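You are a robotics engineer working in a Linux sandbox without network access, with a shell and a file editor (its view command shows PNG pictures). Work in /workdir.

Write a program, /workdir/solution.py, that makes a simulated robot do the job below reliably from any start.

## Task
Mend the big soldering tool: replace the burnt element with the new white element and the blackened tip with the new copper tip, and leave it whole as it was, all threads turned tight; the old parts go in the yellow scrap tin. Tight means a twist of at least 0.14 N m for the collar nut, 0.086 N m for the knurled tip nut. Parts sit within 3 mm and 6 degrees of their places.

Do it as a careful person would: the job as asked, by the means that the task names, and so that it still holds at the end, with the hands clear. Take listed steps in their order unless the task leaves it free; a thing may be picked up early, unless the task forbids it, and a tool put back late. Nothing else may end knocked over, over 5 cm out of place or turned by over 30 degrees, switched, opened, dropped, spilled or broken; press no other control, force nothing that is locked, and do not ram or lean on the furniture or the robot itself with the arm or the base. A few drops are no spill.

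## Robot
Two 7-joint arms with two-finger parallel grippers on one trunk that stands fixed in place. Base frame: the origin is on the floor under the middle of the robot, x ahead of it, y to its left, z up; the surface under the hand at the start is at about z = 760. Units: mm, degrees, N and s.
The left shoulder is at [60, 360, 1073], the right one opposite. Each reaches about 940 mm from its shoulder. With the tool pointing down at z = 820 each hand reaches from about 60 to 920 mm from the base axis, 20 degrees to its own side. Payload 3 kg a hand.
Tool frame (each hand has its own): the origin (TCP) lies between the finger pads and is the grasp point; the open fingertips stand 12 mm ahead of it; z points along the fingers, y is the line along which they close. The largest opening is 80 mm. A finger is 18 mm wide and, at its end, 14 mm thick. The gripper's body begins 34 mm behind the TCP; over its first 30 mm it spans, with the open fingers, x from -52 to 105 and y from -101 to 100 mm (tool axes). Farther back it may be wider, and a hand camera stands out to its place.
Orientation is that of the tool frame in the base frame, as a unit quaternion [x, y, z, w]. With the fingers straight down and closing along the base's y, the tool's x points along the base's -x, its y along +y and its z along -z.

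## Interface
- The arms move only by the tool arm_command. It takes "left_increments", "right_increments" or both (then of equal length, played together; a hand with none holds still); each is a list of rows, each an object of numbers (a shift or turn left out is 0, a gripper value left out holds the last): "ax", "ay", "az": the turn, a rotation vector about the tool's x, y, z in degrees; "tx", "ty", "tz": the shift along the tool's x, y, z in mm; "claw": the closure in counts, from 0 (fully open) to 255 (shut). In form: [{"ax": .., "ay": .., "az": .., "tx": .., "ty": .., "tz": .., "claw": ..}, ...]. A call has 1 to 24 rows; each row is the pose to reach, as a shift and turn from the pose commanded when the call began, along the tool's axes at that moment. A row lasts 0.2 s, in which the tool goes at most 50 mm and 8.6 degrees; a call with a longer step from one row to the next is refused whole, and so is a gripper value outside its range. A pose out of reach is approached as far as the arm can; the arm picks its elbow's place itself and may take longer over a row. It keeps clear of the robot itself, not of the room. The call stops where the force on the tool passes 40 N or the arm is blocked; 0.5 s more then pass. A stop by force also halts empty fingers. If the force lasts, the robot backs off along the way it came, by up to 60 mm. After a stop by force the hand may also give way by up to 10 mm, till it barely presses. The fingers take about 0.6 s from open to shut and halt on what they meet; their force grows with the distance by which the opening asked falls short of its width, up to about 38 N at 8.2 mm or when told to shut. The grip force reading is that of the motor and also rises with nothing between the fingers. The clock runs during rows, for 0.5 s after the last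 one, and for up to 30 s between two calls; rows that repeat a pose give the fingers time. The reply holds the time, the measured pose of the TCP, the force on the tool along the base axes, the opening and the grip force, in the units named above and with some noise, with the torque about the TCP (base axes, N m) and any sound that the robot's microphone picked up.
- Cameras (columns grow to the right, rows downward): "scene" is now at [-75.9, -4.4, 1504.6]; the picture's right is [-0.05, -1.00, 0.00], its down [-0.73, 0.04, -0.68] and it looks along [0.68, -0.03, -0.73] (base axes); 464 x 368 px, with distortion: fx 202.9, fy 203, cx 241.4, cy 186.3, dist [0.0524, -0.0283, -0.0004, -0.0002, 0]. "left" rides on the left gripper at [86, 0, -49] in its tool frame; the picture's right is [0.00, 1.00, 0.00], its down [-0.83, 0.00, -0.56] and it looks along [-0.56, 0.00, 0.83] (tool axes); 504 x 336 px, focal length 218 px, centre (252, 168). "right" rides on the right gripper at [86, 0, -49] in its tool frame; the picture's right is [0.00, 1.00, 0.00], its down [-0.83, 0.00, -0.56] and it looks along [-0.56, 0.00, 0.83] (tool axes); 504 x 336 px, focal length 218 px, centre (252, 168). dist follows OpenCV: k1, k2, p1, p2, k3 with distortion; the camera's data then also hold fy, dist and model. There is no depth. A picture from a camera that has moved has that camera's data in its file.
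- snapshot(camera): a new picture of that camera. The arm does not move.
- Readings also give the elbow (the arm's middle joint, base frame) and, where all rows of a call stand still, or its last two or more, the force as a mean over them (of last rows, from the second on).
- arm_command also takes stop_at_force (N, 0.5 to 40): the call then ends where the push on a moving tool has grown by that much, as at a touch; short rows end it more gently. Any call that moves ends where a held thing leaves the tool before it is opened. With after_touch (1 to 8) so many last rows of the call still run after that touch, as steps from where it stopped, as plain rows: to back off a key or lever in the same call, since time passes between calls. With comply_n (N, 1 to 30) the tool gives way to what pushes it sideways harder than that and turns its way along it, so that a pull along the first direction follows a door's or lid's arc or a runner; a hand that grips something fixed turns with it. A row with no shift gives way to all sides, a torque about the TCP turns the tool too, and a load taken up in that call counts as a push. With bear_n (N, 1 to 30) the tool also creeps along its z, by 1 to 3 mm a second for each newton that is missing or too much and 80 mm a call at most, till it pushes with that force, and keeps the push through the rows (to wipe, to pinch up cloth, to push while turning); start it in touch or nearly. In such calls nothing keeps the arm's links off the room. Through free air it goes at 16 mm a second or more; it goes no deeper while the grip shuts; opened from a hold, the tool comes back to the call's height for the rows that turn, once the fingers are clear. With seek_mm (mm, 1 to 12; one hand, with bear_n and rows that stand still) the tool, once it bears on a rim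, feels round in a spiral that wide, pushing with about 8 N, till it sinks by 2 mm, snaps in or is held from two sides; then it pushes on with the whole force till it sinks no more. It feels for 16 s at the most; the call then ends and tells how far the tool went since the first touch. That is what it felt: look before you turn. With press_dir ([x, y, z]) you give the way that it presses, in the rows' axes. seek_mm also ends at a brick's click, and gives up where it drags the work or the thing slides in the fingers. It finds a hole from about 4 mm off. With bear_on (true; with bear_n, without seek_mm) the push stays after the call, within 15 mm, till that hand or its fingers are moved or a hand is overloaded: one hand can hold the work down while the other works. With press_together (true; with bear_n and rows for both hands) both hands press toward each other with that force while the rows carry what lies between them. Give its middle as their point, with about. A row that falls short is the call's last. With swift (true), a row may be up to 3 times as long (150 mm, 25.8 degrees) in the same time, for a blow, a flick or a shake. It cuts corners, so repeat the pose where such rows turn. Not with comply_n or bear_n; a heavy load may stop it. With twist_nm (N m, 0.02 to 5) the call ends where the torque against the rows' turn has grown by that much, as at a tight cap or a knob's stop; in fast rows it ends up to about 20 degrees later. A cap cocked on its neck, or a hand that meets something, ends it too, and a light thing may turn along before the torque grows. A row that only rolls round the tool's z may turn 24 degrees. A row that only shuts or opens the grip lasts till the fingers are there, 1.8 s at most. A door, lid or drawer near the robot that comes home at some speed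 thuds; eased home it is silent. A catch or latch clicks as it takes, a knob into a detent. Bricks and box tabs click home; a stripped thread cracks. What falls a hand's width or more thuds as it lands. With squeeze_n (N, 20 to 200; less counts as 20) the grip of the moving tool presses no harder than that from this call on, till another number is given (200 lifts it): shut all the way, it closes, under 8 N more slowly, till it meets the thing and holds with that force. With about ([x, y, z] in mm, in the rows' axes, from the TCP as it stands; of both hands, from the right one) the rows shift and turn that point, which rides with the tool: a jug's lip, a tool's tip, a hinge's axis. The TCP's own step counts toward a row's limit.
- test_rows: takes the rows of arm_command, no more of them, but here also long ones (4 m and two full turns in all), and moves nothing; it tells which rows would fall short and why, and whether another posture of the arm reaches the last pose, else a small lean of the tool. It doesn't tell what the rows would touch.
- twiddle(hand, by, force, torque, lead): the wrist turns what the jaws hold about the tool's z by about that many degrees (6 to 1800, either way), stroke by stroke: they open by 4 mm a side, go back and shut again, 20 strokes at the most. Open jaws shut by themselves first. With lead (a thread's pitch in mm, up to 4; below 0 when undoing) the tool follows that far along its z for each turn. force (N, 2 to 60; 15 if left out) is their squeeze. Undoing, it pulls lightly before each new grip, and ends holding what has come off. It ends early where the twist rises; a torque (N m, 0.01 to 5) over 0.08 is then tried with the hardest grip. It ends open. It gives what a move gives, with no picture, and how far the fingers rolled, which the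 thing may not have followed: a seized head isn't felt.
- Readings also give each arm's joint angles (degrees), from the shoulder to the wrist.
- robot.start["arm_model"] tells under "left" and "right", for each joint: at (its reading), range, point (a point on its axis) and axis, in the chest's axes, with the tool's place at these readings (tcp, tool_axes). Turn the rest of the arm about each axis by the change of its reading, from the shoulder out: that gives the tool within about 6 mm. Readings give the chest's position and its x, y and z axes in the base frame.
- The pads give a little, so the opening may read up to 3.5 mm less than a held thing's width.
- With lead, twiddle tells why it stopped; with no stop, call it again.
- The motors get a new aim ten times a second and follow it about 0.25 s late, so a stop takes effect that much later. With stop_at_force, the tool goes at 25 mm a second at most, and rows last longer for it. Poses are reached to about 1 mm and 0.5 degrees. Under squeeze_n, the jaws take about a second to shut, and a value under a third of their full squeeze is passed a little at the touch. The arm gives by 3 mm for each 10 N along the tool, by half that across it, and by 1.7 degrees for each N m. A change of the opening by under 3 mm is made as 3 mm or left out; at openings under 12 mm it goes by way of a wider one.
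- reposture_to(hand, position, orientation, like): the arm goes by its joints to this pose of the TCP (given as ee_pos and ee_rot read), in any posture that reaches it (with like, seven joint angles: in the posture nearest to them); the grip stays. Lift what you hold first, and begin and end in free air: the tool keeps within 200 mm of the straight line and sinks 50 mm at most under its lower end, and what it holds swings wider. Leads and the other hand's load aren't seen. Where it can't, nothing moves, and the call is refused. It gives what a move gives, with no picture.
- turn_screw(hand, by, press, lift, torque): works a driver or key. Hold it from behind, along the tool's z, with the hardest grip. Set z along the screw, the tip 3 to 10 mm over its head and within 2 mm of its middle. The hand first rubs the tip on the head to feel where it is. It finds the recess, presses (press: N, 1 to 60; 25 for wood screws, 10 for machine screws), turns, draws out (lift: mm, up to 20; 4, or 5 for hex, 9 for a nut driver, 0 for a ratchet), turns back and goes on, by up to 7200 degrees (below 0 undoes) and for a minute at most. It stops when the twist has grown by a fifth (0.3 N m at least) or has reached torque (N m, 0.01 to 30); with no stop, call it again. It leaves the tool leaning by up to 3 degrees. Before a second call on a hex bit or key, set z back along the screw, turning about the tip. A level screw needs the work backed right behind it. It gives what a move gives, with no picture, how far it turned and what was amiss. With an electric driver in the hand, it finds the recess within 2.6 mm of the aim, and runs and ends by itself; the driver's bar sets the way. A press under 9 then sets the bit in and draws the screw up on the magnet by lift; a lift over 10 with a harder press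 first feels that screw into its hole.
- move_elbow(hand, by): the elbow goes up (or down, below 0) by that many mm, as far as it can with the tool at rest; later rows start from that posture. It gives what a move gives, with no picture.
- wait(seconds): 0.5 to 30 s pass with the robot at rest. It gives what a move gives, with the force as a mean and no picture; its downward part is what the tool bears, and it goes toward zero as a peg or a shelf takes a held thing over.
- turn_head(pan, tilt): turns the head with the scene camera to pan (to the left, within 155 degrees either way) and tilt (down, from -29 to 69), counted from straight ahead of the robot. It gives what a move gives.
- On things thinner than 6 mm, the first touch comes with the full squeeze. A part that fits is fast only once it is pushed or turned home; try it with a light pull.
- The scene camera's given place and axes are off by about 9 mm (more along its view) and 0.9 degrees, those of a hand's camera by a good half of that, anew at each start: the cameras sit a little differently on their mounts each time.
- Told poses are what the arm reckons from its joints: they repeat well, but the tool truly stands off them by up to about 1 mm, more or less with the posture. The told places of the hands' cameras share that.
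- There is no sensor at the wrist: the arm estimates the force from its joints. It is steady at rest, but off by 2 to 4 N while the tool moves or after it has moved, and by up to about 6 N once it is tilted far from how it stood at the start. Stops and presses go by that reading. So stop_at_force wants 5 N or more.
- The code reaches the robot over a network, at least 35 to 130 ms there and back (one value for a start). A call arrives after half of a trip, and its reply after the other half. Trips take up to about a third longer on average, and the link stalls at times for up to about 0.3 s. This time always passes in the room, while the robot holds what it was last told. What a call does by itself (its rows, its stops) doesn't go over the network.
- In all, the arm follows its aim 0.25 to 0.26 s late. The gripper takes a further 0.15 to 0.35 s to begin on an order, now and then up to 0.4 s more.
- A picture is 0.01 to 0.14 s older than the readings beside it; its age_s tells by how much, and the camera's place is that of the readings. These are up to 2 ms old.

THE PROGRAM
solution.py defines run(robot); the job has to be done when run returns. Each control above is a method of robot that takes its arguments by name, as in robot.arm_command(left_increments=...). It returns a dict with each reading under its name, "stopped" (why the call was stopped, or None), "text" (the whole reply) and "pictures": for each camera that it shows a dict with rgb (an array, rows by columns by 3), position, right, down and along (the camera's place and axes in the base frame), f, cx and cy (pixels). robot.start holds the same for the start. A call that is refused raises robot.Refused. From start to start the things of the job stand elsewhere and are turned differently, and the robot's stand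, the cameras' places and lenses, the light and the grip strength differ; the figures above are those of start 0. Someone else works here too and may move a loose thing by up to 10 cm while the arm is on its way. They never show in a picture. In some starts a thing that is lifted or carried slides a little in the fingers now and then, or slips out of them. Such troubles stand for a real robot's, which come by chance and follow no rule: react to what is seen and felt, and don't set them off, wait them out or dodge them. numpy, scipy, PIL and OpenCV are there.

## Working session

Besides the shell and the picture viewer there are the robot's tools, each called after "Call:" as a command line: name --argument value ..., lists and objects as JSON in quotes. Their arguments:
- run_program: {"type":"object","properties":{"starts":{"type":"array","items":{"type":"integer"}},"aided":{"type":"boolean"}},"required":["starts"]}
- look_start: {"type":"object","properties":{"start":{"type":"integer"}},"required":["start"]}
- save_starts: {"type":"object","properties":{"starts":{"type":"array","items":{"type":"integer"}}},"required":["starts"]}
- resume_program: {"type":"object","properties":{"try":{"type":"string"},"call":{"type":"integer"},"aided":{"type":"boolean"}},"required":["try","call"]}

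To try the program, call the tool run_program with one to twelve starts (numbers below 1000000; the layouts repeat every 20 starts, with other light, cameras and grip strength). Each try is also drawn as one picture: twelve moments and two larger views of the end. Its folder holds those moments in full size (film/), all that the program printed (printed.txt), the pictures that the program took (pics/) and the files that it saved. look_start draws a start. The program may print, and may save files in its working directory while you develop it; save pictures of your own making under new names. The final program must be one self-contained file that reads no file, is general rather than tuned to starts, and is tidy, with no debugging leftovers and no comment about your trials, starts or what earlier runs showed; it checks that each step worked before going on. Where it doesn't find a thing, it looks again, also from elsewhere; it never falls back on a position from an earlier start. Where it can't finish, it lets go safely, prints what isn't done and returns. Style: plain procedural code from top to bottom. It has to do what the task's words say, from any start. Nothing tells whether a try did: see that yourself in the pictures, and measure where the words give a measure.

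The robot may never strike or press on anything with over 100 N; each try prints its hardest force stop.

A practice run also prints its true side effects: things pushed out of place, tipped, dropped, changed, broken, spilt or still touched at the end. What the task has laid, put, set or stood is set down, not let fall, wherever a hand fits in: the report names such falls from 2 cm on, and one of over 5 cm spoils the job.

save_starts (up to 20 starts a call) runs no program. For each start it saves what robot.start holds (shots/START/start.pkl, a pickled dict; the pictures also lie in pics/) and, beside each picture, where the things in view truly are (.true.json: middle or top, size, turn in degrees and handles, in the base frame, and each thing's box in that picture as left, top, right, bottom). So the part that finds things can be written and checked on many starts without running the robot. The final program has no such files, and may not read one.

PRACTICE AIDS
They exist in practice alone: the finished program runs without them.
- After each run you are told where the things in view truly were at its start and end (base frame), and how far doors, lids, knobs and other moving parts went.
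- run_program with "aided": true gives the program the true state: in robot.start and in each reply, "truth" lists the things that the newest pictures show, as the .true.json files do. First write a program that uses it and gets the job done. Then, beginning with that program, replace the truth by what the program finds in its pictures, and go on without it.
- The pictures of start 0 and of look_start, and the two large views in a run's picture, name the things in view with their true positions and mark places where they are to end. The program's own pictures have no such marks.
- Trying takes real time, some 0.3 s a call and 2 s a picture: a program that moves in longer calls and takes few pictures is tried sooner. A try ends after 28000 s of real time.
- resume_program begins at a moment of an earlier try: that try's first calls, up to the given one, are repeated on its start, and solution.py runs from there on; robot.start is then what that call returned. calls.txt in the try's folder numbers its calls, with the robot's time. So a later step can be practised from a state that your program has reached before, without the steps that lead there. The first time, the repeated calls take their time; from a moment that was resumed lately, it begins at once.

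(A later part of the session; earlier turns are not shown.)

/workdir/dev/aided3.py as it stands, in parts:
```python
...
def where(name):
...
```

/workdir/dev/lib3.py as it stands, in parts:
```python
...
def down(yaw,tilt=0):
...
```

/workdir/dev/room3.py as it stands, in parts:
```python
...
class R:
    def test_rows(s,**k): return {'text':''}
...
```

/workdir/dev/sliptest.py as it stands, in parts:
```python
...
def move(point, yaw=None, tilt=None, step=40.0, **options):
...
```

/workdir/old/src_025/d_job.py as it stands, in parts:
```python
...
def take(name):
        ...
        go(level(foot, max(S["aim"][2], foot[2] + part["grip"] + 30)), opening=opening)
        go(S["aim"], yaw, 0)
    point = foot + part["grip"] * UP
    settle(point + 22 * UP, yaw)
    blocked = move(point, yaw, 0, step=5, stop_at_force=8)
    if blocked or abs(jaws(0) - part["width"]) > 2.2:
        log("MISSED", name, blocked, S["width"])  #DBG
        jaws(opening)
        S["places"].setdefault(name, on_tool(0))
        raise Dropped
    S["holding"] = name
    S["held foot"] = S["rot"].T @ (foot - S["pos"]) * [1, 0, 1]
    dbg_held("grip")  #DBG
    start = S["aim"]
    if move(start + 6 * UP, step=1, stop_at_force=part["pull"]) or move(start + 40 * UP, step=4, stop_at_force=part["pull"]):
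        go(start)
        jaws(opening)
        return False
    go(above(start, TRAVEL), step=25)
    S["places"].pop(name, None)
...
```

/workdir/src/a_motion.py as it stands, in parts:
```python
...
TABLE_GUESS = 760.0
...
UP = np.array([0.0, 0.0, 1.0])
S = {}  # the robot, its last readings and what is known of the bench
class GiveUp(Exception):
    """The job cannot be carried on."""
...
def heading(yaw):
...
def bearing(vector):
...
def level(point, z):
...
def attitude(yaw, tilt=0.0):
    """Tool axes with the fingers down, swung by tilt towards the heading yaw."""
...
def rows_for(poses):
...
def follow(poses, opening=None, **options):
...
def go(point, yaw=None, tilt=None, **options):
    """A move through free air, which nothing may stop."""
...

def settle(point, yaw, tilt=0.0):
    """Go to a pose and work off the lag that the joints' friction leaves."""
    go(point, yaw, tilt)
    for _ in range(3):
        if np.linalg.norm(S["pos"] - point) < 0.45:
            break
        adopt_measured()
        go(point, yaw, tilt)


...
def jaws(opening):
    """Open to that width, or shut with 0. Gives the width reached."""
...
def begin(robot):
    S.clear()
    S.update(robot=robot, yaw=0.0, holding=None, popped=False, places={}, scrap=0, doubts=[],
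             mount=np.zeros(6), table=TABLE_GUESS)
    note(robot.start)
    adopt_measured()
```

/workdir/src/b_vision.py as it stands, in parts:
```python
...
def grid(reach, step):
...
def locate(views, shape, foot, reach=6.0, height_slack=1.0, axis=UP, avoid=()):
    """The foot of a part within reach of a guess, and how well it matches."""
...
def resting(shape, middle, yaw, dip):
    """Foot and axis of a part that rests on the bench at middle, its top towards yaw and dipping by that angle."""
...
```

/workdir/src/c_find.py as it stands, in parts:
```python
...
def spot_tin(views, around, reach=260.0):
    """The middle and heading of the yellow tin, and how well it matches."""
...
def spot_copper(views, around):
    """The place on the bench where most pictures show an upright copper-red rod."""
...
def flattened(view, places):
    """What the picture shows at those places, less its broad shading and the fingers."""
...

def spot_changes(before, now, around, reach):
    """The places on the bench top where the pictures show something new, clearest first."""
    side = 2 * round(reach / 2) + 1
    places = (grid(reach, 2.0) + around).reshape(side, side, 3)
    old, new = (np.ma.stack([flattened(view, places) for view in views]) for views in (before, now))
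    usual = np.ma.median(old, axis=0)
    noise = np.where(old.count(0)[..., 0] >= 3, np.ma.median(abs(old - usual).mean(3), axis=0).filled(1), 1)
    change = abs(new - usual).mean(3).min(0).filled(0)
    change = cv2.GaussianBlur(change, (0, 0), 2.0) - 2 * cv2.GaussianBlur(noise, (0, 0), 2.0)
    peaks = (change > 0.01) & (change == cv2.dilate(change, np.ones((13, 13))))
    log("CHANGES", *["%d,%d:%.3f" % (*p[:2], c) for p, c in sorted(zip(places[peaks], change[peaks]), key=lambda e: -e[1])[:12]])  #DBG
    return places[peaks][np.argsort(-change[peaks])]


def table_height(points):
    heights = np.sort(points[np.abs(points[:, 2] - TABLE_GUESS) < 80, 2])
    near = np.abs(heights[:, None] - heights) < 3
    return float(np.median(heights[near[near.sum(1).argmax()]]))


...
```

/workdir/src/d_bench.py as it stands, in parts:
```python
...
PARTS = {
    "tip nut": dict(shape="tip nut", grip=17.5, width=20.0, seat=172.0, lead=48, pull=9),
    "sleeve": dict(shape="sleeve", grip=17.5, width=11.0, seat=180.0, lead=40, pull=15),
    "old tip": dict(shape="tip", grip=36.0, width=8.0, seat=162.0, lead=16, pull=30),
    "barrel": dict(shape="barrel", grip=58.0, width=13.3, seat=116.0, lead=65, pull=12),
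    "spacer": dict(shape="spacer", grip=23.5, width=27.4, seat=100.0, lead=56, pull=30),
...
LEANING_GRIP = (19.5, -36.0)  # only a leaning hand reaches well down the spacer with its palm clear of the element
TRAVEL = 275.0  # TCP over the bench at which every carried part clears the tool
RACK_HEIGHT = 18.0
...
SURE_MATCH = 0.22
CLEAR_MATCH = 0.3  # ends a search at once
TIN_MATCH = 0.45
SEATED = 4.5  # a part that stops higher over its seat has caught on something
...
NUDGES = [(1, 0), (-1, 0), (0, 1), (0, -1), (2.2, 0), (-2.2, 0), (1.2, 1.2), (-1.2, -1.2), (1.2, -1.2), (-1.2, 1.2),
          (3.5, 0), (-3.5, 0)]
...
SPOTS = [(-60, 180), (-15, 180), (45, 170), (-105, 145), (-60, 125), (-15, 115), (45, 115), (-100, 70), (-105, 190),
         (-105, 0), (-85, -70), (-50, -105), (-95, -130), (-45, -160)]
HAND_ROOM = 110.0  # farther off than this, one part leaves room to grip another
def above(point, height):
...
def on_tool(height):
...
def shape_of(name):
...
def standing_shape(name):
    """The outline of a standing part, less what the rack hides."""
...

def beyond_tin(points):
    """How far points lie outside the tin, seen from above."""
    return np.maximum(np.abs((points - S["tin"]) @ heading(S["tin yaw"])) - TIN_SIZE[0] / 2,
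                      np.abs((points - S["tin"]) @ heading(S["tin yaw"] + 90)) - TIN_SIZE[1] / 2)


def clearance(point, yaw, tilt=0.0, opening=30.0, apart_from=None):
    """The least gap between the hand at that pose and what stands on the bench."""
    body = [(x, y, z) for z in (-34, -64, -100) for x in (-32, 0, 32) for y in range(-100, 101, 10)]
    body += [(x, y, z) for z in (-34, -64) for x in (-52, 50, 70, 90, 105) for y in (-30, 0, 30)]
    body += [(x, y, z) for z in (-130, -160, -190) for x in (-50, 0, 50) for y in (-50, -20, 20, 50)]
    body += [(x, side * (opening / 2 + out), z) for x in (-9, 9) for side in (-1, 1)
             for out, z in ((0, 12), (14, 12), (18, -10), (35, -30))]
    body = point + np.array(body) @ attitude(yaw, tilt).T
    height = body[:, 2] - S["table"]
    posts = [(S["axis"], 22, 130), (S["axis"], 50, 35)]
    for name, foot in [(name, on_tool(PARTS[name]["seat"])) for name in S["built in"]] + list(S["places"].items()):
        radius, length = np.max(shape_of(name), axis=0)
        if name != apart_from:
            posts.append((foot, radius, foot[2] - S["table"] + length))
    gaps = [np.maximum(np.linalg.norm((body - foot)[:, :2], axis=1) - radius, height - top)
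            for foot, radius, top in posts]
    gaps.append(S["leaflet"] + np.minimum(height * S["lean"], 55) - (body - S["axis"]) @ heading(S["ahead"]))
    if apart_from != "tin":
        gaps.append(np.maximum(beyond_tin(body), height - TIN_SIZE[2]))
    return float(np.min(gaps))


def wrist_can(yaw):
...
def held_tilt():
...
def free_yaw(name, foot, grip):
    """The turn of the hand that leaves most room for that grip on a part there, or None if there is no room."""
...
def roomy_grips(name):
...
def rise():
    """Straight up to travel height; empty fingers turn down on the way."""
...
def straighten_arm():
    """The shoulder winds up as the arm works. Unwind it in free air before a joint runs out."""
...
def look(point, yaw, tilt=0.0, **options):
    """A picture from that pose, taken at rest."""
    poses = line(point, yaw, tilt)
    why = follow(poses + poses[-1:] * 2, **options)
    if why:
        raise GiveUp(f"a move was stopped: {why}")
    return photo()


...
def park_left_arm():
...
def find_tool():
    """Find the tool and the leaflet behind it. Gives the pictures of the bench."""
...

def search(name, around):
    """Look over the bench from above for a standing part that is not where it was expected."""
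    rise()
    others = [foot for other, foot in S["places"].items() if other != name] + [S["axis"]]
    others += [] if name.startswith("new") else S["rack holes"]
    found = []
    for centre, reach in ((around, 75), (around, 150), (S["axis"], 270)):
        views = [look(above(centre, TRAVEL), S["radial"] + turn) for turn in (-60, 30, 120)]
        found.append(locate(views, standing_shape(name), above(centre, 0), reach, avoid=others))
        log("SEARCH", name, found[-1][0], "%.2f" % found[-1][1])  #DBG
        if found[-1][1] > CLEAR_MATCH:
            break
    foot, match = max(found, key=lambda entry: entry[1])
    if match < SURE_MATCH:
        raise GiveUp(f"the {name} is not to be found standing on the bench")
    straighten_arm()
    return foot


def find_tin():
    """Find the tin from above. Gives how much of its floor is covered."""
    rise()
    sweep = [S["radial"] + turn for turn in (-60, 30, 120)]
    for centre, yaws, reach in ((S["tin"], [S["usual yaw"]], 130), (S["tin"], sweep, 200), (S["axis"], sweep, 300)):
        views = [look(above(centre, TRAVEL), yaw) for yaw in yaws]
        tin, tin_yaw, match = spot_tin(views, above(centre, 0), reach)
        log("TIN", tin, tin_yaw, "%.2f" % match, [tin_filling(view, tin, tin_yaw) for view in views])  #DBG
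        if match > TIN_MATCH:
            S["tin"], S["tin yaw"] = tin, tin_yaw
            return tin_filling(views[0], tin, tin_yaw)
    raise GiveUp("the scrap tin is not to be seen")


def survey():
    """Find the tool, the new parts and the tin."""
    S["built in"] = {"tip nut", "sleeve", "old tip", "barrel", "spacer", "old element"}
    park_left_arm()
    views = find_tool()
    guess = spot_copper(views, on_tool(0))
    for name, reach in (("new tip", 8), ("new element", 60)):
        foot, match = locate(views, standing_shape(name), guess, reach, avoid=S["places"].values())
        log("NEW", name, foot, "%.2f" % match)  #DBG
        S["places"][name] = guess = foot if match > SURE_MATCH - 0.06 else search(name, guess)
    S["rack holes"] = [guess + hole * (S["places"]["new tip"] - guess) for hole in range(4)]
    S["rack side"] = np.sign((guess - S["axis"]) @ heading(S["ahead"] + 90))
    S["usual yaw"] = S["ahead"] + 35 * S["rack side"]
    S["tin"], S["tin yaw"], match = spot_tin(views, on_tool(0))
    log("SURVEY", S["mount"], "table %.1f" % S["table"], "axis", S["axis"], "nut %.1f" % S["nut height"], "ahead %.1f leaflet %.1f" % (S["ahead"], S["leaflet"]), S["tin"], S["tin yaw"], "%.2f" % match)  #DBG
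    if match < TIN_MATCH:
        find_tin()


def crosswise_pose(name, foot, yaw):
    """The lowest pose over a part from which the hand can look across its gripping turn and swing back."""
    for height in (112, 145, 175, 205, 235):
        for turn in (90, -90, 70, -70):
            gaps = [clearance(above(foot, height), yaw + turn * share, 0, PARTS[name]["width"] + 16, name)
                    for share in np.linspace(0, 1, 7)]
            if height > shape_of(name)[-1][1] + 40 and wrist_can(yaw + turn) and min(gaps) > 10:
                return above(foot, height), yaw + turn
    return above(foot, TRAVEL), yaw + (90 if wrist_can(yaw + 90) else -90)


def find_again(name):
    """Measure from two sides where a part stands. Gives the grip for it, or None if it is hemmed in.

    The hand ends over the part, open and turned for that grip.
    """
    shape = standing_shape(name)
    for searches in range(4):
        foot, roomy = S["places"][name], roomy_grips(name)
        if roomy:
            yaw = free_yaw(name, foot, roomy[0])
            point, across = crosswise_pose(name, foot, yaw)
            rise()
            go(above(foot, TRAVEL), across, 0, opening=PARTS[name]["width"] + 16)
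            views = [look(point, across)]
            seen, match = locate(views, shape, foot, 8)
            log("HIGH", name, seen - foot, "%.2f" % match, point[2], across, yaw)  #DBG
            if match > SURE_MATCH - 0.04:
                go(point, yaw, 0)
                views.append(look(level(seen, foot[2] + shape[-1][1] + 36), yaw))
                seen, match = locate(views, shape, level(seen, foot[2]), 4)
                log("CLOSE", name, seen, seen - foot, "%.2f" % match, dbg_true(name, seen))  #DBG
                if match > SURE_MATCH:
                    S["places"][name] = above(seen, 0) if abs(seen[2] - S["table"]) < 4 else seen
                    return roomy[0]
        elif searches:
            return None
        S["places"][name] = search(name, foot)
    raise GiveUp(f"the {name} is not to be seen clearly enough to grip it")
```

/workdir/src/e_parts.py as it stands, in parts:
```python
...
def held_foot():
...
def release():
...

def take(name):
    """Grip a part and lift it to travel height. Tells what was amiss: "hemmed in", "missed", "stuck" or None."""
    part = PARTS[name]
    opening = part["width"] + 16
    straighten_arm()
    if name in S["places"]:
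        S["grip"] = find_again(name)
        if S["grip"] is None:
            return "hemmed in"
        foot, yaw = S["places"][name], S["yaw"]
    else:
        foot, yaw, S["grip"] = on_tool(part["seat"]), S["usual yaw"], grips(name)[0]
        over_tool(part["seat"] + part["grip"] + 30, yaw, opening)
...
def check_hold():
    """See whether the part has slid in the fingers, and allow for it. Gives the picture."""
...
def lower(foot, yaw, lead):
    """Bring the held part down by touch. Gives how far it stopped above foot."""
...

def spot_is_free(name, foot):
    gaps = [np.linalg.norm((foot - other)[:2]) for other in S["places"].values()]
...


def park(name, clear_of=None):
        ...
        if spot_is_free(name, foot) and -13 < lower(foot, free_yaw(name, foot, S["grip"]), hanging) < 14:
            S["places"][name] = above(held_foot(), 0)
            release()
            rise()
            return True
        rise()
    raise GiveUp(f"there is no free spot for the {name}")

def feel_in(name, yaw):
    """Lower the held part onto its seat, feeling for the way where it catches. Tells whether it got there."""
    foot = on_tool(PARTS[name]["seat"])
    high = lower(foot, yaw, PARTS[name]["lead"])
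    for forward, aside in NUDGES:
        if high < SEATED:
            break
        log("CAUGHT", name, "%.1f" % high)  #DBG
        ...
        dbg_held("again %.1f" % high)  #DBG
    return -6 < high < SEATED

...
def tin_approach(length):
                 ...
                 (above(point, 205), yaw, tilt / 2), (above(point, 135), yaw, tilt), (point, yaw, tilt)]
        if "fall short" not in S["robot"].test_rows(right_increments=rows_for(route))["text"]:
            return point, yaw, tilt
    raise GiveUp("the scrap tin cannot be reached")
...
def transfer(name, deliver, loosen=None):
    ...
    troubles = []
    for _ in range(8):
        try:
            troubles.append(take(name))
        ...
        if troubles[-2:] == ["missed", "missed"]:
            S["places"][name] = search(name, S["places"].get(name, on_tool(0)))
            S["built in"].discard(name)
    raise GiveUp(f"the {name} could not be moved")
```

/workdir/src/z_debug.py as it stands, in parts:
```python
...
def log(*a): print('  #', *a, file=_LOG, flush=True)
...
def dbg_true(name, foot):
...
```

View /tmp/m.png

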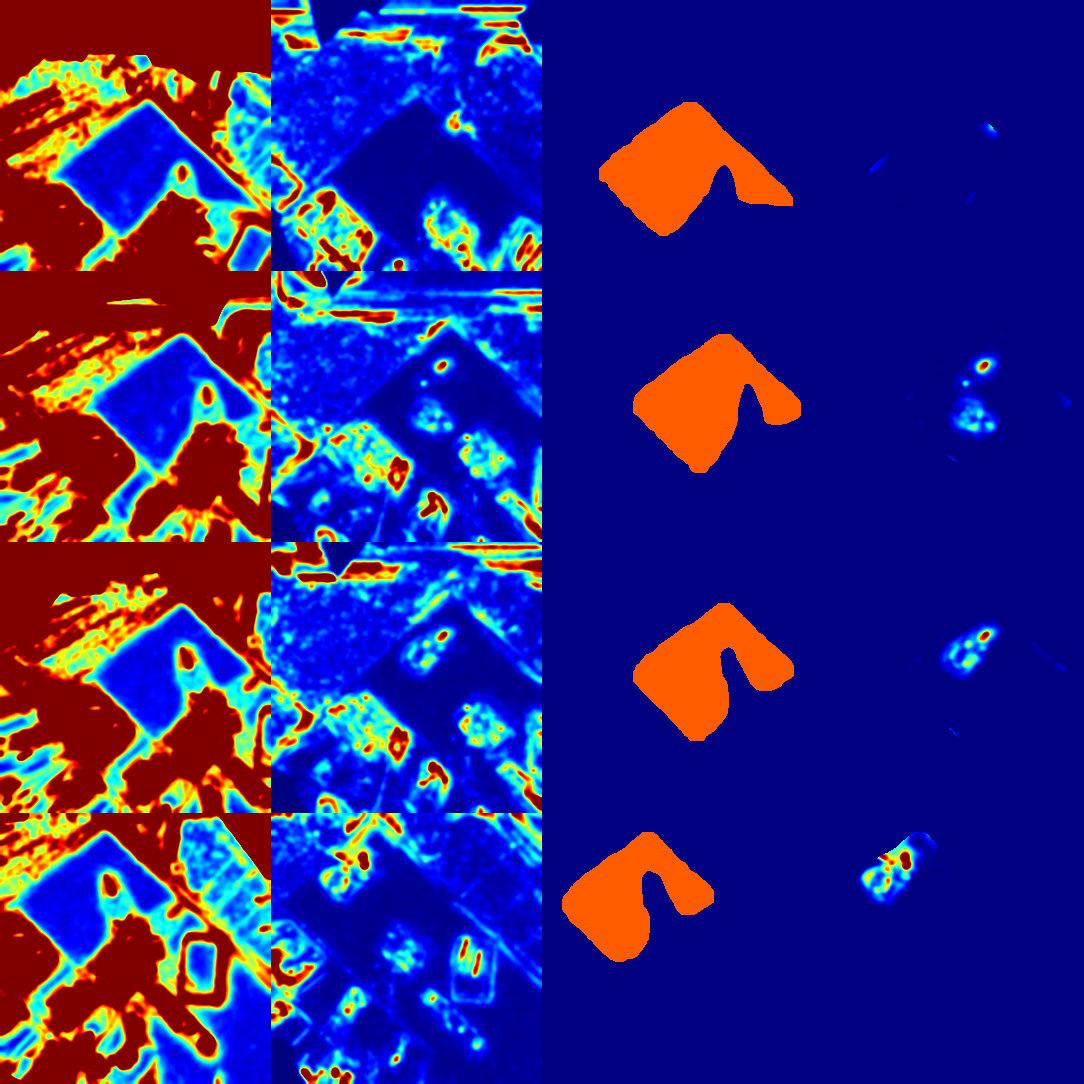

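```bash
cd /workdir; python3 - <<'EOF'
import glob,re,collections,numpy as np
D=collections.defaultdict(list)
for f in glob.glob('runs/04[0-5]_*/log.txt')+glob.glob('runs/036_*/log.txt'):
    for l in open(f):
        m=re.match(r'\s*# CLOSE (.*?) \[.*?\] \[.*?\] ([\d.-]+) true(\(old\))? \[(.*?)\].* tilt (\d+)',l)
        if m:
            ok=int(m[5])<10 and np.abs(np.array(m[4].split(),float)).max()<4
            D[m[1],ok].append(float(m[2]))
for k in sorted(D): print(k,len(D[k]),np.sort(D[k])[:6] if k[1] else np.sort(D[k])[-6:],np.median(D[k]))
EOF
```

```text
('barrel', np.True_) 55 [0.4  0.41 0.42 0.42 0.43 0.43] 0.46
('head', np.True_) 53 [0.38 0.4  0.4  0.4  0.4  0.4 ] 0.42
('new element', np.True_) 53 [0.33 0.34 0.34 0.34 0.35 0.35] 0.38
('new tip', np.True_) 50 [0.29 0.32 0.34 0.34 0.34 0.34] 0.395
('sleeve', np.False_) 1 [0.23] 0.23
('sleeve', np.True_) 52 [0.3  0.31 0.33 0.34 0.36 0.38] 0.44
('spacer', np.False_) 17 [0.25 0.25 0.25 0.25 0.25 0.25] 0.24
('spacer', np.True_) 52 [0.35 0.35 0.36 0.36 0.36 0.37] 0.4
('tip nut', np.False_) 11 [0.23 0.23 0.23 0.24 0.24 0.24] 0.23
('tip nut', np.True_) 53 [0.41 0.44 0.45 0.45 0.45 0.45] 0.47
```

```bash
cd /workdir; python3 - <<'EOF'
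def sub(p,old,new,count=1):
    s=open(p).read(); assert old in s,(p,old[:60]); open(p,'w').write(s.replace(old,new,count))
def cut(p,a,b,new):
    s=open(p).read(); i=s.index(a); j=s.index(b,i) if b else len(s); open(p,'w').write(s[:i]+new+s[j:])
cut('src/c_find.py','def spot_changes','def table_height','''def spot_changes(before, now, around, reach):
    """The places on the free bench top where the pictures show something new, clearest first."""
    side = 2 * round(reach / 2) + 1
    places = (grid(reach, 2.0) + around).reshape(side, side, 3)
    old, new = (np.ma.stack([flattened(view, places) for view in views]) for views in (before, now))
    noise, change = (abs(flats - np.ma.median(old, axis=0)).mean(3) for flats in (old, new))
    noise = cv2.GaussianBlur(np.where(noise.count(0) >= 3, np.ma.median(noise, axis=0).filled(1), 1), (0, 0), 2.0)
    quiet = (noise < 2.2 * np.percentile(noise, 10)).astype(np.uint8)
    top = cv2.dilate(cv2.erode(quiet, np.ones((9, 9))), np.ones((17, 17)))
    change = top * cv2.GaussianBlur(change.min(0).filled(0), (0, 0), 2.0)
    peaks = (change > 0.025) & (change == cv2.dilate(change, np.ones((11, 11))))
    log("CHANGES", *["%d,%d:%.3f" % (*p[:2], c) for p, c in sorted(zip(places[peaks], change[peaks]), key=lambda e: -e[1])[:12]])  #DBG
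    return places[peaks][np.argsort(-change[peaks])]


''')
sub('src/a_motion.py','''    S.update(robot=robot, yaw=0.0, holding=None, popped=False, places={}, scrap=0, doubts=[],
             mount=np.zeros(6), table=TABLE_GUESS)''','''    S.update(robot=robot, yaw=0.0, holding=None, popped=False, places={}, fallen=set(), rack=[], scrap=0, doubts=[],
             mount=np.zeros(6), table=TABLE_GUESS)''')
sub('src/a_motion.py','''def settle(point''','''def in_reach(poses):
    return "fall short" not in S["robot"].test_rows(right_increments=rows_for(poses))["text"]


def settle(point''')
P='src/d_bench.py'
sub(P,'TRAVEL = 275.0','''# How a part lies on its side: the dip towards its top, and the TCP's distance from its foot for the grip.
LYING = {"tip nut": (0, 11), "sleeve": (4, 13), "spacer": (0, 10), "tip": (7.7, 37), "element": (3.5, 55),
         "barrel": (0, 49), "head": (0, 60)}
LOWEST_TCP = 16.0  # over the bench, with leaning fingers
TRAVEL = 275.0''')
sub(P,'CLEAR_MATCH = 0.3  # ends a search at once','CLEAR_MATCH = 0.3  # calls for no second opinion')
sub(P,'''def beyond_tin(points):''','''def lying_shape(name):
    return LYING_COLLAR if name in ("barrel", "head") else shape_of(name)


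def beyond_tin(points):''')
sub(P,'''    body += [(x, y, z) for z in (-130, -160, -190) for x in (-50, 0, 50) for y in (-50, -20, 20, 50)]
''','''    wrist = (-130, -160, -190) + ((-230, -270) if abs(tilt) > 40 else ())
    body += [(x, y, z) for z in wrist for x in (-50, 0, 50) for y in (-50, -20, 20, 50)]
''')
sub(P,'''    body += [(x, y, z) for z in (-34, -64) for x in (-52, 50, 70, 90, 105) for y in (-30, 0, 30)]
''','''    body += [(x, y, z) for z in (-40, -64) for x in (-52, 50, 70, 90, 105) for y in (-30, 0, 30)]
''') if 0 else None
sub(P,'''    posts = [(S["axis"], 22, 130), (S["axis"], 50, 35)]
''','''    posts = [(S["axis"], 22, 130), (S["axis"], 50, 35)] + [(hole, 22, RACK_HEIGHT) for hole in S["rack"]]
''')
sub(P,'''    why = follow(poses + poses[-1:] * 2, **options)
    if why:
''','''    why = follow(poses + poses[-1:] * 2, **options)
    if why and why != "out of reach":
''')
cut(P,'def search(name, around):','def find_tin','''def look_all_round(point):
    go(level(point, max(point[2], S["aim"][2])), S["radial"] - 80, 0)
    return [look(point, S["radial"] + turn) for turn in (-80, 5, 90, 175)]


def inspect(name, place, others):
    """Look closely at what may be the part. Gives match, foot and axis of the pose that fits best."""
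    length = shape_of(name)[-1][1]
    height = next((height for height in (95, 130, 175, 205, 235) if height > length + 25
                   and min(clearance(above(place, height), yaw, 0, 50, name) for yaw in range(0, 360, 15)) > 10), TRAVEL)
    views = look_all_round(above(place, height))
    rise()
    step, reach = (6, 35) if length > 30 else (15, 16)
    poses = [(standing_shape(name), 0, -90, 0.0)]
    poses += [(lying_shape(name), yaw, LYING[PARTS[name]["shape"]][0], 0.03) for yaw in range(0, 360, step)]
    poses += [(shape_of(name), 0, 90, 0.01)] if length < 30 and name in S["fallen"] else []
    found = []
    for shape, yaw, dip, handicap in poses:
        foot, axis = resting(shape, above(place, 0), yaw, dip)
        foot, match = locate(views, shape, foot, reach, axis=axis, avoid=others)
        found.append((match - handicap, foot, axis))
    log("INSPECT", name, place, height, "up %.2f" % found[0][0], "last %.2f" % found[-1][0], *["%.2f %s %.0f/%.0f;" % (m, f, bearing(a), -math.degrees(math.asin(a[2]))) for m, f, a in sorted(found, key=lambda e: -e[0])[:3]], dbg_true(name, 0))  #DBG
    return max(found, key=lambda pose: pose[0])


def search(name, around):
    """Look over the bench for a part that is not standing where it was expected. Gives its foot and axis."""
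    others = [foot for other, foot in S["places"].items() if other != name] + [S["axis"]]
    others += [] if name.startswith("new") else S["rack"]
    tried, best = [], (0.0, None, None)
    for centre, reach in ((around, 120), (around, 200), (S["axis"], 270)):
        rise()
        views = look_all_round(above(centre, TRAVEL))
        foot, match = locate(views, standing_shape(name), above(centre, 0), reach, avoid=others)
        log("SEARCH", name, foot, "%.2f" % match)  #DBG
        places = [foot] if match > SURE_MATCH else []
        for place in places + list(spot_changes(S["bare bench"], views, above(centre, 0), reach)[:12]):
            apart = min(np.linalg.norm((place - other)[:2]) for other in others + tried)
            before_leaflet = (place - S["axis"]) @ heading(S["ahead"]) < S["leaflet"]
            if best[0] < CLEAR_MATCH and apart > 14 and before_leaflet and beyond_tin(place) > 0:
                tried.append(place)
                best = max(best, inspect(name, place, others), key=lambda pose: pose[0])
        if best[0] > SURE_MATCH:
            straighten_arm()
            return best[1:]
    raise GiveUp(f"the {name} is not to be found on the bench")


''')
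cut(P,'def survey():','def crosswise_pose','''def survey():
    """Find the tool, the tin and the new parts."""
    S["built in"] = {"tip nut", "sleeve", "old tip", "barrel", "spacer", "old element"}
    park_left_arm()
    S["bare bench"] = views = find_tool()
    guess = spot_copper(views, on_tool(0))
    S["rack side"] = np.sign((guess - S["axis"]) @ heading(S["ahead"] + 90))
    S["usual yaw"] = S["ahead"] + 35 * S["rack side"]
    S["tin"], S["tin yaw"], match = spot_tin(views, on_tool(0))
    log("SURVEY", S["mount"], "table %.1f" % S["table"], "axis", S["axis"], "nut %.1f" % S["nut height"], "ahead %.1f leaflet %.1f" % (S["ahead"], S["leaflet"]), S["tin"], S["tin yaw"], "%.2f" % match)  #DBG
    if match < TIN_MATCH:
        find_tin()
    for name, reach in (("new tip", 8), ("new element", 60)):
        foot, match = locate(views, standing_shape(name), guess, reach, avoid=S["places"].values())
        log("NEW", name, foot, "%.2f" % match)  #DBG
        S["places"][name] = guess = foot if match > SURE_MATCH - 0.06 else search(name, guess)[0]
    S["rack"] = [guess + hole * (S["places"]["new tip"] - guess) for hole in range(4)]


''')
cut(P,'def find_again(name):',None,'''def measure(name, grip):
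    """Measure from two sides where a part stands. Gives its foot and how well it matches.

    The hand ends over the part, open and turned for that grip.
    """
    shape, foot = standing_shape(name), S["places"][name]
    yaw = free_yaw(name, foot, grip)
    point, across = crosswise_pose(name, foot, yaw)
    rise()
    go(above(foot, TRAVEL), across, 0, opening=PARTS[name]["width"] + 16)
    views = [look(point, across)]
    seen, match = locate(views, shape, foot, 8)
    log("HIGH", name, seen - foot, "%.2f" % match, point[2], across, yaw)  #DBG
    if match > SURE_MATCH - 0.04:
        go(S["aim"], yaw, 0)
        views.append(look(level(seen, foot[2] + shape[-1][1] + 36), yaw))
        seen, match = locate(views, shape, level(seen, foot[2]), 4)
        log("CLOSE", name, seen, seen - foot, "%.2f" % match, dbg_true(name, seen))  #DBG
    return above(seen, 0) if abs(seen[2] - S["table"]) < 4 else seen, match
''')
P='src/e_parts.py'
sub(P,'''def take(name):''','''def lean_in(name, poses):
    """Bring the hand down over the first of these poses that has room and is in reach. Gives it, or None."""
    for point, yaw, tilt in poses:
        route = [(above(point, TRAVEL), (S["yaw"] + yaw) / 2, 0), (above(point, TRAVEL), yaw, 0),
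                 (above(point, 205), yaw, tilt), (point + 55 * UP, yaw, tilt), (point, yaw, tilt)]
        if wrist_can(yaw) and clearance(point, yaw, tilt, PARTS[name]["width"] + 16, name) > 2 and in_reach(route):
            for pose in route[1:-1]:
                go(*pose)
            return point, yaw, tilt
    return None


def pinch(name, point, axis):
    """Grip a fallen part across its axis, the hand leaning as far towards its top as there is room.

    Tells what was amiss: "hemmed in", "missed" or None.
    """
    turns = range(0, 360, 30) if axis[2] < -0.5 else [0]
    poses = [(point, bearing(axis) + turn + 180 * (tilt > 0) + whole, tilt)
             for tilt in (32, -48, 20, -30, 1, -1) for turn in turns for whole in (-360, 0, 360)]
    jaws(PARTS[name]["width"] + 16)
    if lean_in(name, poses) is None:
        return "hemmed in"
    for outwards in (0, 12, 24):
        settle(point + 35 * UP + outwards * axis, S["yaw"], S["tilt"])
        move(above(S["aim"], LOWEST_TCP - 3), step=1.25, stop_at_force=5)
        high = S["pos"][2] - S["table"] - LOWEST_TCP
        width = jaws(0) if high < 5 else 80
        log("PINCH", name, "%.1f" % high, width, S["yaw"], S["tilt"])  #DBG
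        if 6 < width < 22 if name in ("barrel", "head") else abs(width - PARTS[name]["width"]) < 3:
            S["holding"] = name
            return None
        jaws(PARTS[name]["width"] + 16)
        go(S["aim"] + 35 * UP)
        if name not in ("barrel", "head"):  # only there can the shield be in the way
            break
    rise()
    return "missed"


def stand_up(name, foot, axis):
    """Take up a fallen part, lean the hand the other way and set the part down. Tells what was amiss, or None.

    A part that stands on its head comes to lie on its side.
    """
    shape, along = lying_shape(name), LYING[PARTS[name]["shape"]][1]
    trouble = pinch(name, above(foot + along * axis, LOWEST_TCP), axis)
    if trouble:
        return trouble
    turn = -np.sign(S["tilt"]) * math.degrees(math.acos(axis[2]))
    tilt = np.clip(S["tilt"] + turn, *((-48, 32) if along < 20 else (-68, 45)))
    swing = attitude(S["yaw"], tilt) @ S["rot"].T
    middle, axis = swing @ (foot + axis * shape[-1][1] / 2 - S["pos"]), swing @ axis
    under = resting(shape, np.zeros(3), 0, -math.degrees(math.asin(axis[2])))[0][2] + axis[2] * shape[-1][1] / 2
    S["held foot"] = attitude(S["yaw"], tilt).T @ (middle - under * UP)
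    S["grip"] = (max(under - middle[2], LOWEST_TCP), 0.0)
    go(S["aim"] + 40 * UP, step=5)
    go(above(S["aim"], 205), step=25)
    rise()
    S["places"].pop(name)
    if lean_in(name, [(above(spot, S["grip"][0]), S["radial"] + turn, tilt) for spot in free_spots()
                      for turn in (90, 60, 120, -90, -60, 30, 150, 0, -30)]) is None:
        raise GiveUp(f"there is no room to stand the {name} up")
    move(S["aim"] - 85 * UP, step=1.25, stop_at_force=5)
    log("STOOD", name, "%.1f" % (S["pos"][2] - S["table"]), S["grip"], S["yaw"], tilt, dbg_true(name, held_foot()))  #DBG
    S["places"][name] = above(held_foot(), 0)
    release()
    go(S["aim"] + 60 * UP, step=10)
    rise()
    return None


def find_again(name):
    """Bring the open hand over a part on the bench, and choose its grip. Tells what was amiss, or None.

    A part that is not seen there is looked for, and stood up if it has fallen over.
    """
    for searched in (False, True):
        roomy = roomy_grips(name)
        if roomy and name not in S["fallen"]:
            foot, match = measure(name, roomy[0])
            if match > (SURE_MATCH if searched else CLEAR_MATCH):
                S["places"][name], S["grip"] = foot, roomy[0]
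                return None
        if searched:
            return "unclear" if roomy else "hemmed in"
        foot, axis = search(name, S["places"][name])
        if axis[2] < 0.5:
            S["places"][name] = above(foot + axis * lying_shape(name)[-1][1] / 2, 0)
            S["fallen"].add(name)
            return stand_up(name, foot, axis) or "stood up"
        S["places"][name] = foot
        S["fallen"].discard(name)


def take(name):''')
sub(P,'''Tells what was amiss: "hemmed in", "missed", "stuck" or None."""''','''Tells what was amiss, such as "missed" or "stuck", or None."""''')
sub(P,'''        S["grip"] = find_again(name)
        if S["grip"] is None:
            return "hemmed in"
''','''        trouble = find_again(name)
        if trouble:
            return trouble
''')
cut(P,'def spot_is_free','def feel_in','''def is_free(spot):
    gaps = [np.linalg.norm((spot - other)[:2]) for other in S["places"].values()]
    return min(gaps, default=99) > 38 and beyond_tin(spot) > 28


def free_spots():
    spots = [on_tool(0) + forward * heading(S["ahead"]) - aside * S["rack side"] * heading(S["ahead"] + 90)
             for forward, aside in SPOTS]
    return filter(is_free, spots)


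def park(name, clear_of=None):
    """Stand the held part on a free spot beside the stand, if need be well clear of another part."""
    for foot in free_spots():
        yaw = free_yaw(name, foot, S["grip"])
        if yaw is None or clear_of and np.linalg.norm(foot - S["places"][clear_of]) < HAND_ROOM:
            continue
        go(above(foot, TRAVEL), yaw, held_tilt())
        tin, tin_yaw, match = spot_tin([check_hold()], foot, 130)
        if match > TIN_MATCH and np.linalg.norm(tin - foot) < 110:
            S["tin"], S["tin yaw"] = tin, tin_yaw
        yaw, hanging = free_yaw(name, foot, S["grip"]), 26 if name in ("barrel", "head") else 0
        if is_free(foot) and yaw is not None and -13 < lower(foot, yaw, hanging) < 14:
            S["places"][name] = above(held_foot(), 0)
            release()
            rise()
            return True
        rise()
    raise GiveUp(f"there is no free spot for the {name}")


''')
sub(P,'''        if "fall short" not in S["robot"].test_rows(right_increments=rows_for(route))["text"]:
''','''        if in_reach(route):
''')
sub(P,'''    high = lower(foot, yaw, PARTS[name]["lead"])
    for forward, aside in NUDGES:
        if high < SEATED:
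''','''    seated = 12 if name in ("barrel", "head") else SEATED  # from there on the collar is on its thread: no lifting
    high = lower(foot, yaw, PARTS[name]["lead"])
    for forward, aside in NUDGES:
        if high < seated:
''')
sub(P,'return -6 < high < SEATED','return -6 < high < seated')
sub(P,'    for _ in range(8):\n        try:','    for _ in range(12):\n        try:')
sub(P,'''                S["places"][name] = above(held_foot(), 0)
            else:
                S["places"].pop(name, None)
''','''                S["places"][name] = above(held_foot(), 0)
                S["fallen"].add(name)
            else:
                S["places"].pop(name, None)
''')
sub(P,'''            S["places"][name] = search(name, S["places"].get(name, on_tool(0)))
            S["built in"].discard(name)
''','''            S["places"].setdefault(name, on_tool(0))
            S["fallen"].add(name)
            S["built in"].discard(name)
''')
EOF
dev/build.sh; python3 dev/names.py | tail; cat dev/sliptest.py; cat dev/mock.py | head -60
```

```text
1491 solution.py
unused local shade in prepared
unused local redness in spot_copper
unused local point in free_yaw
unused local tilt in free_yaw
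unused local opening in free_yaw
unused local aside in calibrate_over
unused local turns in pinch
unused top {'_time'}
long lines [481, 742, 754, 804, 937, 1343, 1448, 1457, 1464, 1468, 1472, 1479, 1480, 1482, 1487]

# ---- practice experiment: let parts go on purpose at low heights
_rng = np.random.default_rng(int(_time.time() * 1000) % 100000)
_done = set()
_move0, _lower0 = move, lower
def _slip(tag):
    log('FORCED SLIP', S['holding'], tag)
    r = S['robot'].arm_command(right_increments=[{'claw': closure(S['width'] + 5)}]); listen(r); dbg_truth(r)
    note(S['robot'].arm_command(right_increments=[{'claw': 255}])); dbg_move([], {})
    raise Dropped
def _want(tag):
    key = (S['holding'], tag, S['holding'] in S['places'])
    if key in _done: return False
    _done.add(key)
    return _rng.random() < 0.3
def move(point, yaw=None, tilt=None, step=40.0, **options):
    caller = _sys._getframe(1).f_code.co_name
    if S['holding'] and caller == 'take' and step == 4 and _want('lift'):
        h = _rng.uniform(15, 38)
        if not _move0(point - (38 - h) * UP, step=4, **options): _slip('lift %.0f' % h)
    if S['holding'] and caller == 'lower' and step == 1.25 and _want('down ' + _sys._getframe(2).f_code.co_name):
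        h = min(_rng.uniform(10, 35), S['aim'][2] - point[2] + 2)
        if not _move0(point + (h - 3) * UP, step=1.25, **options): _slip('down %.0f %s' % (h, _sys._getframe(2).f_code.co_name))
    return _move0(point, yaw, tilt, step, **options)
# kinematic mock: catches crashes only
import sys,runpy,pickle,json,numpy as np,os
from scipy.spatial.transform import Rotation as Rot
s=int(sys.argv[1]) if len(sys.argv)>1 else 3
class R:
    class Refused(Exception): pass
    def __init__(q):
        q.start=pickle.load(open(f'/workdir/shots/{s}/start.pkl','rb'))
        t=json.load(open(f'/workdir/shots/{s}/pics/000_scene.true.json'))['things']
        c=[x for x in t if x['name']=='collar nut'][0]
        for n in ('tip sleeve','blackened tip','ceramic spacer','burnt element','knurled tip nut','steel barrel'): t=[x for x in t if x['name']!=n]+[dict(c,name=n)]
        q.start['truth']=t; q.r=dict(q.start); q.p=np.array(q.r['right_ee_pos']); q.R=Rot.from_quat(q.r['right_ee_rot']); q.n=0
    def arm_command(q,right_increments=None,left_increments=None,**k):
        q.n+=1
        if right_increments:
            assert 1<=len(right_increments)<=24
            pp=np.zeros(3);pr=Rot.identity()
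            for r in right_increments:
                d=np.array([r.get(a,0) for a in('tx','ty','tz')]);v=Rot.from_rotvec([r.get(a,0) for a in('ax','ay','az')],degrees=True)
                st=(pr.inv()*v).as_rotvec(degrees=True)
                assert np.linalg.norm(d-pp)<=50 and (np.linalg.norm(st)<=8.6 or (np.linalg.norm(st[:2])<1e-6 and abs(st[2])<=24)),(r,st)
                pp,pr=d,v
                if 'claw' in r: assert 0<=r['claw']<=255; q.r['right_gripper_width']=max(10,80*(1-r['claw']/255))
            q.p=q.p+q.R.apply(d);q.R=q.R*v
        q.r.update(right_ee_pos=list(q.p),right_ee_rot=list(q.R.as_quat()),stopped=None,text='')
        return dict(q.r)
    def snapshot(q,camera): return dict(pictures={camera:q.start['pictures'][camera]},truth=q.start['truth'],text='',stopped=None)
os.makedirs('/tmp/mock',exist_ok=True);os.chdir('/tmp/mock')
r=R();runpy.run_path('/workdir/solution.py')['run'](r);print('calls',r.n)
```

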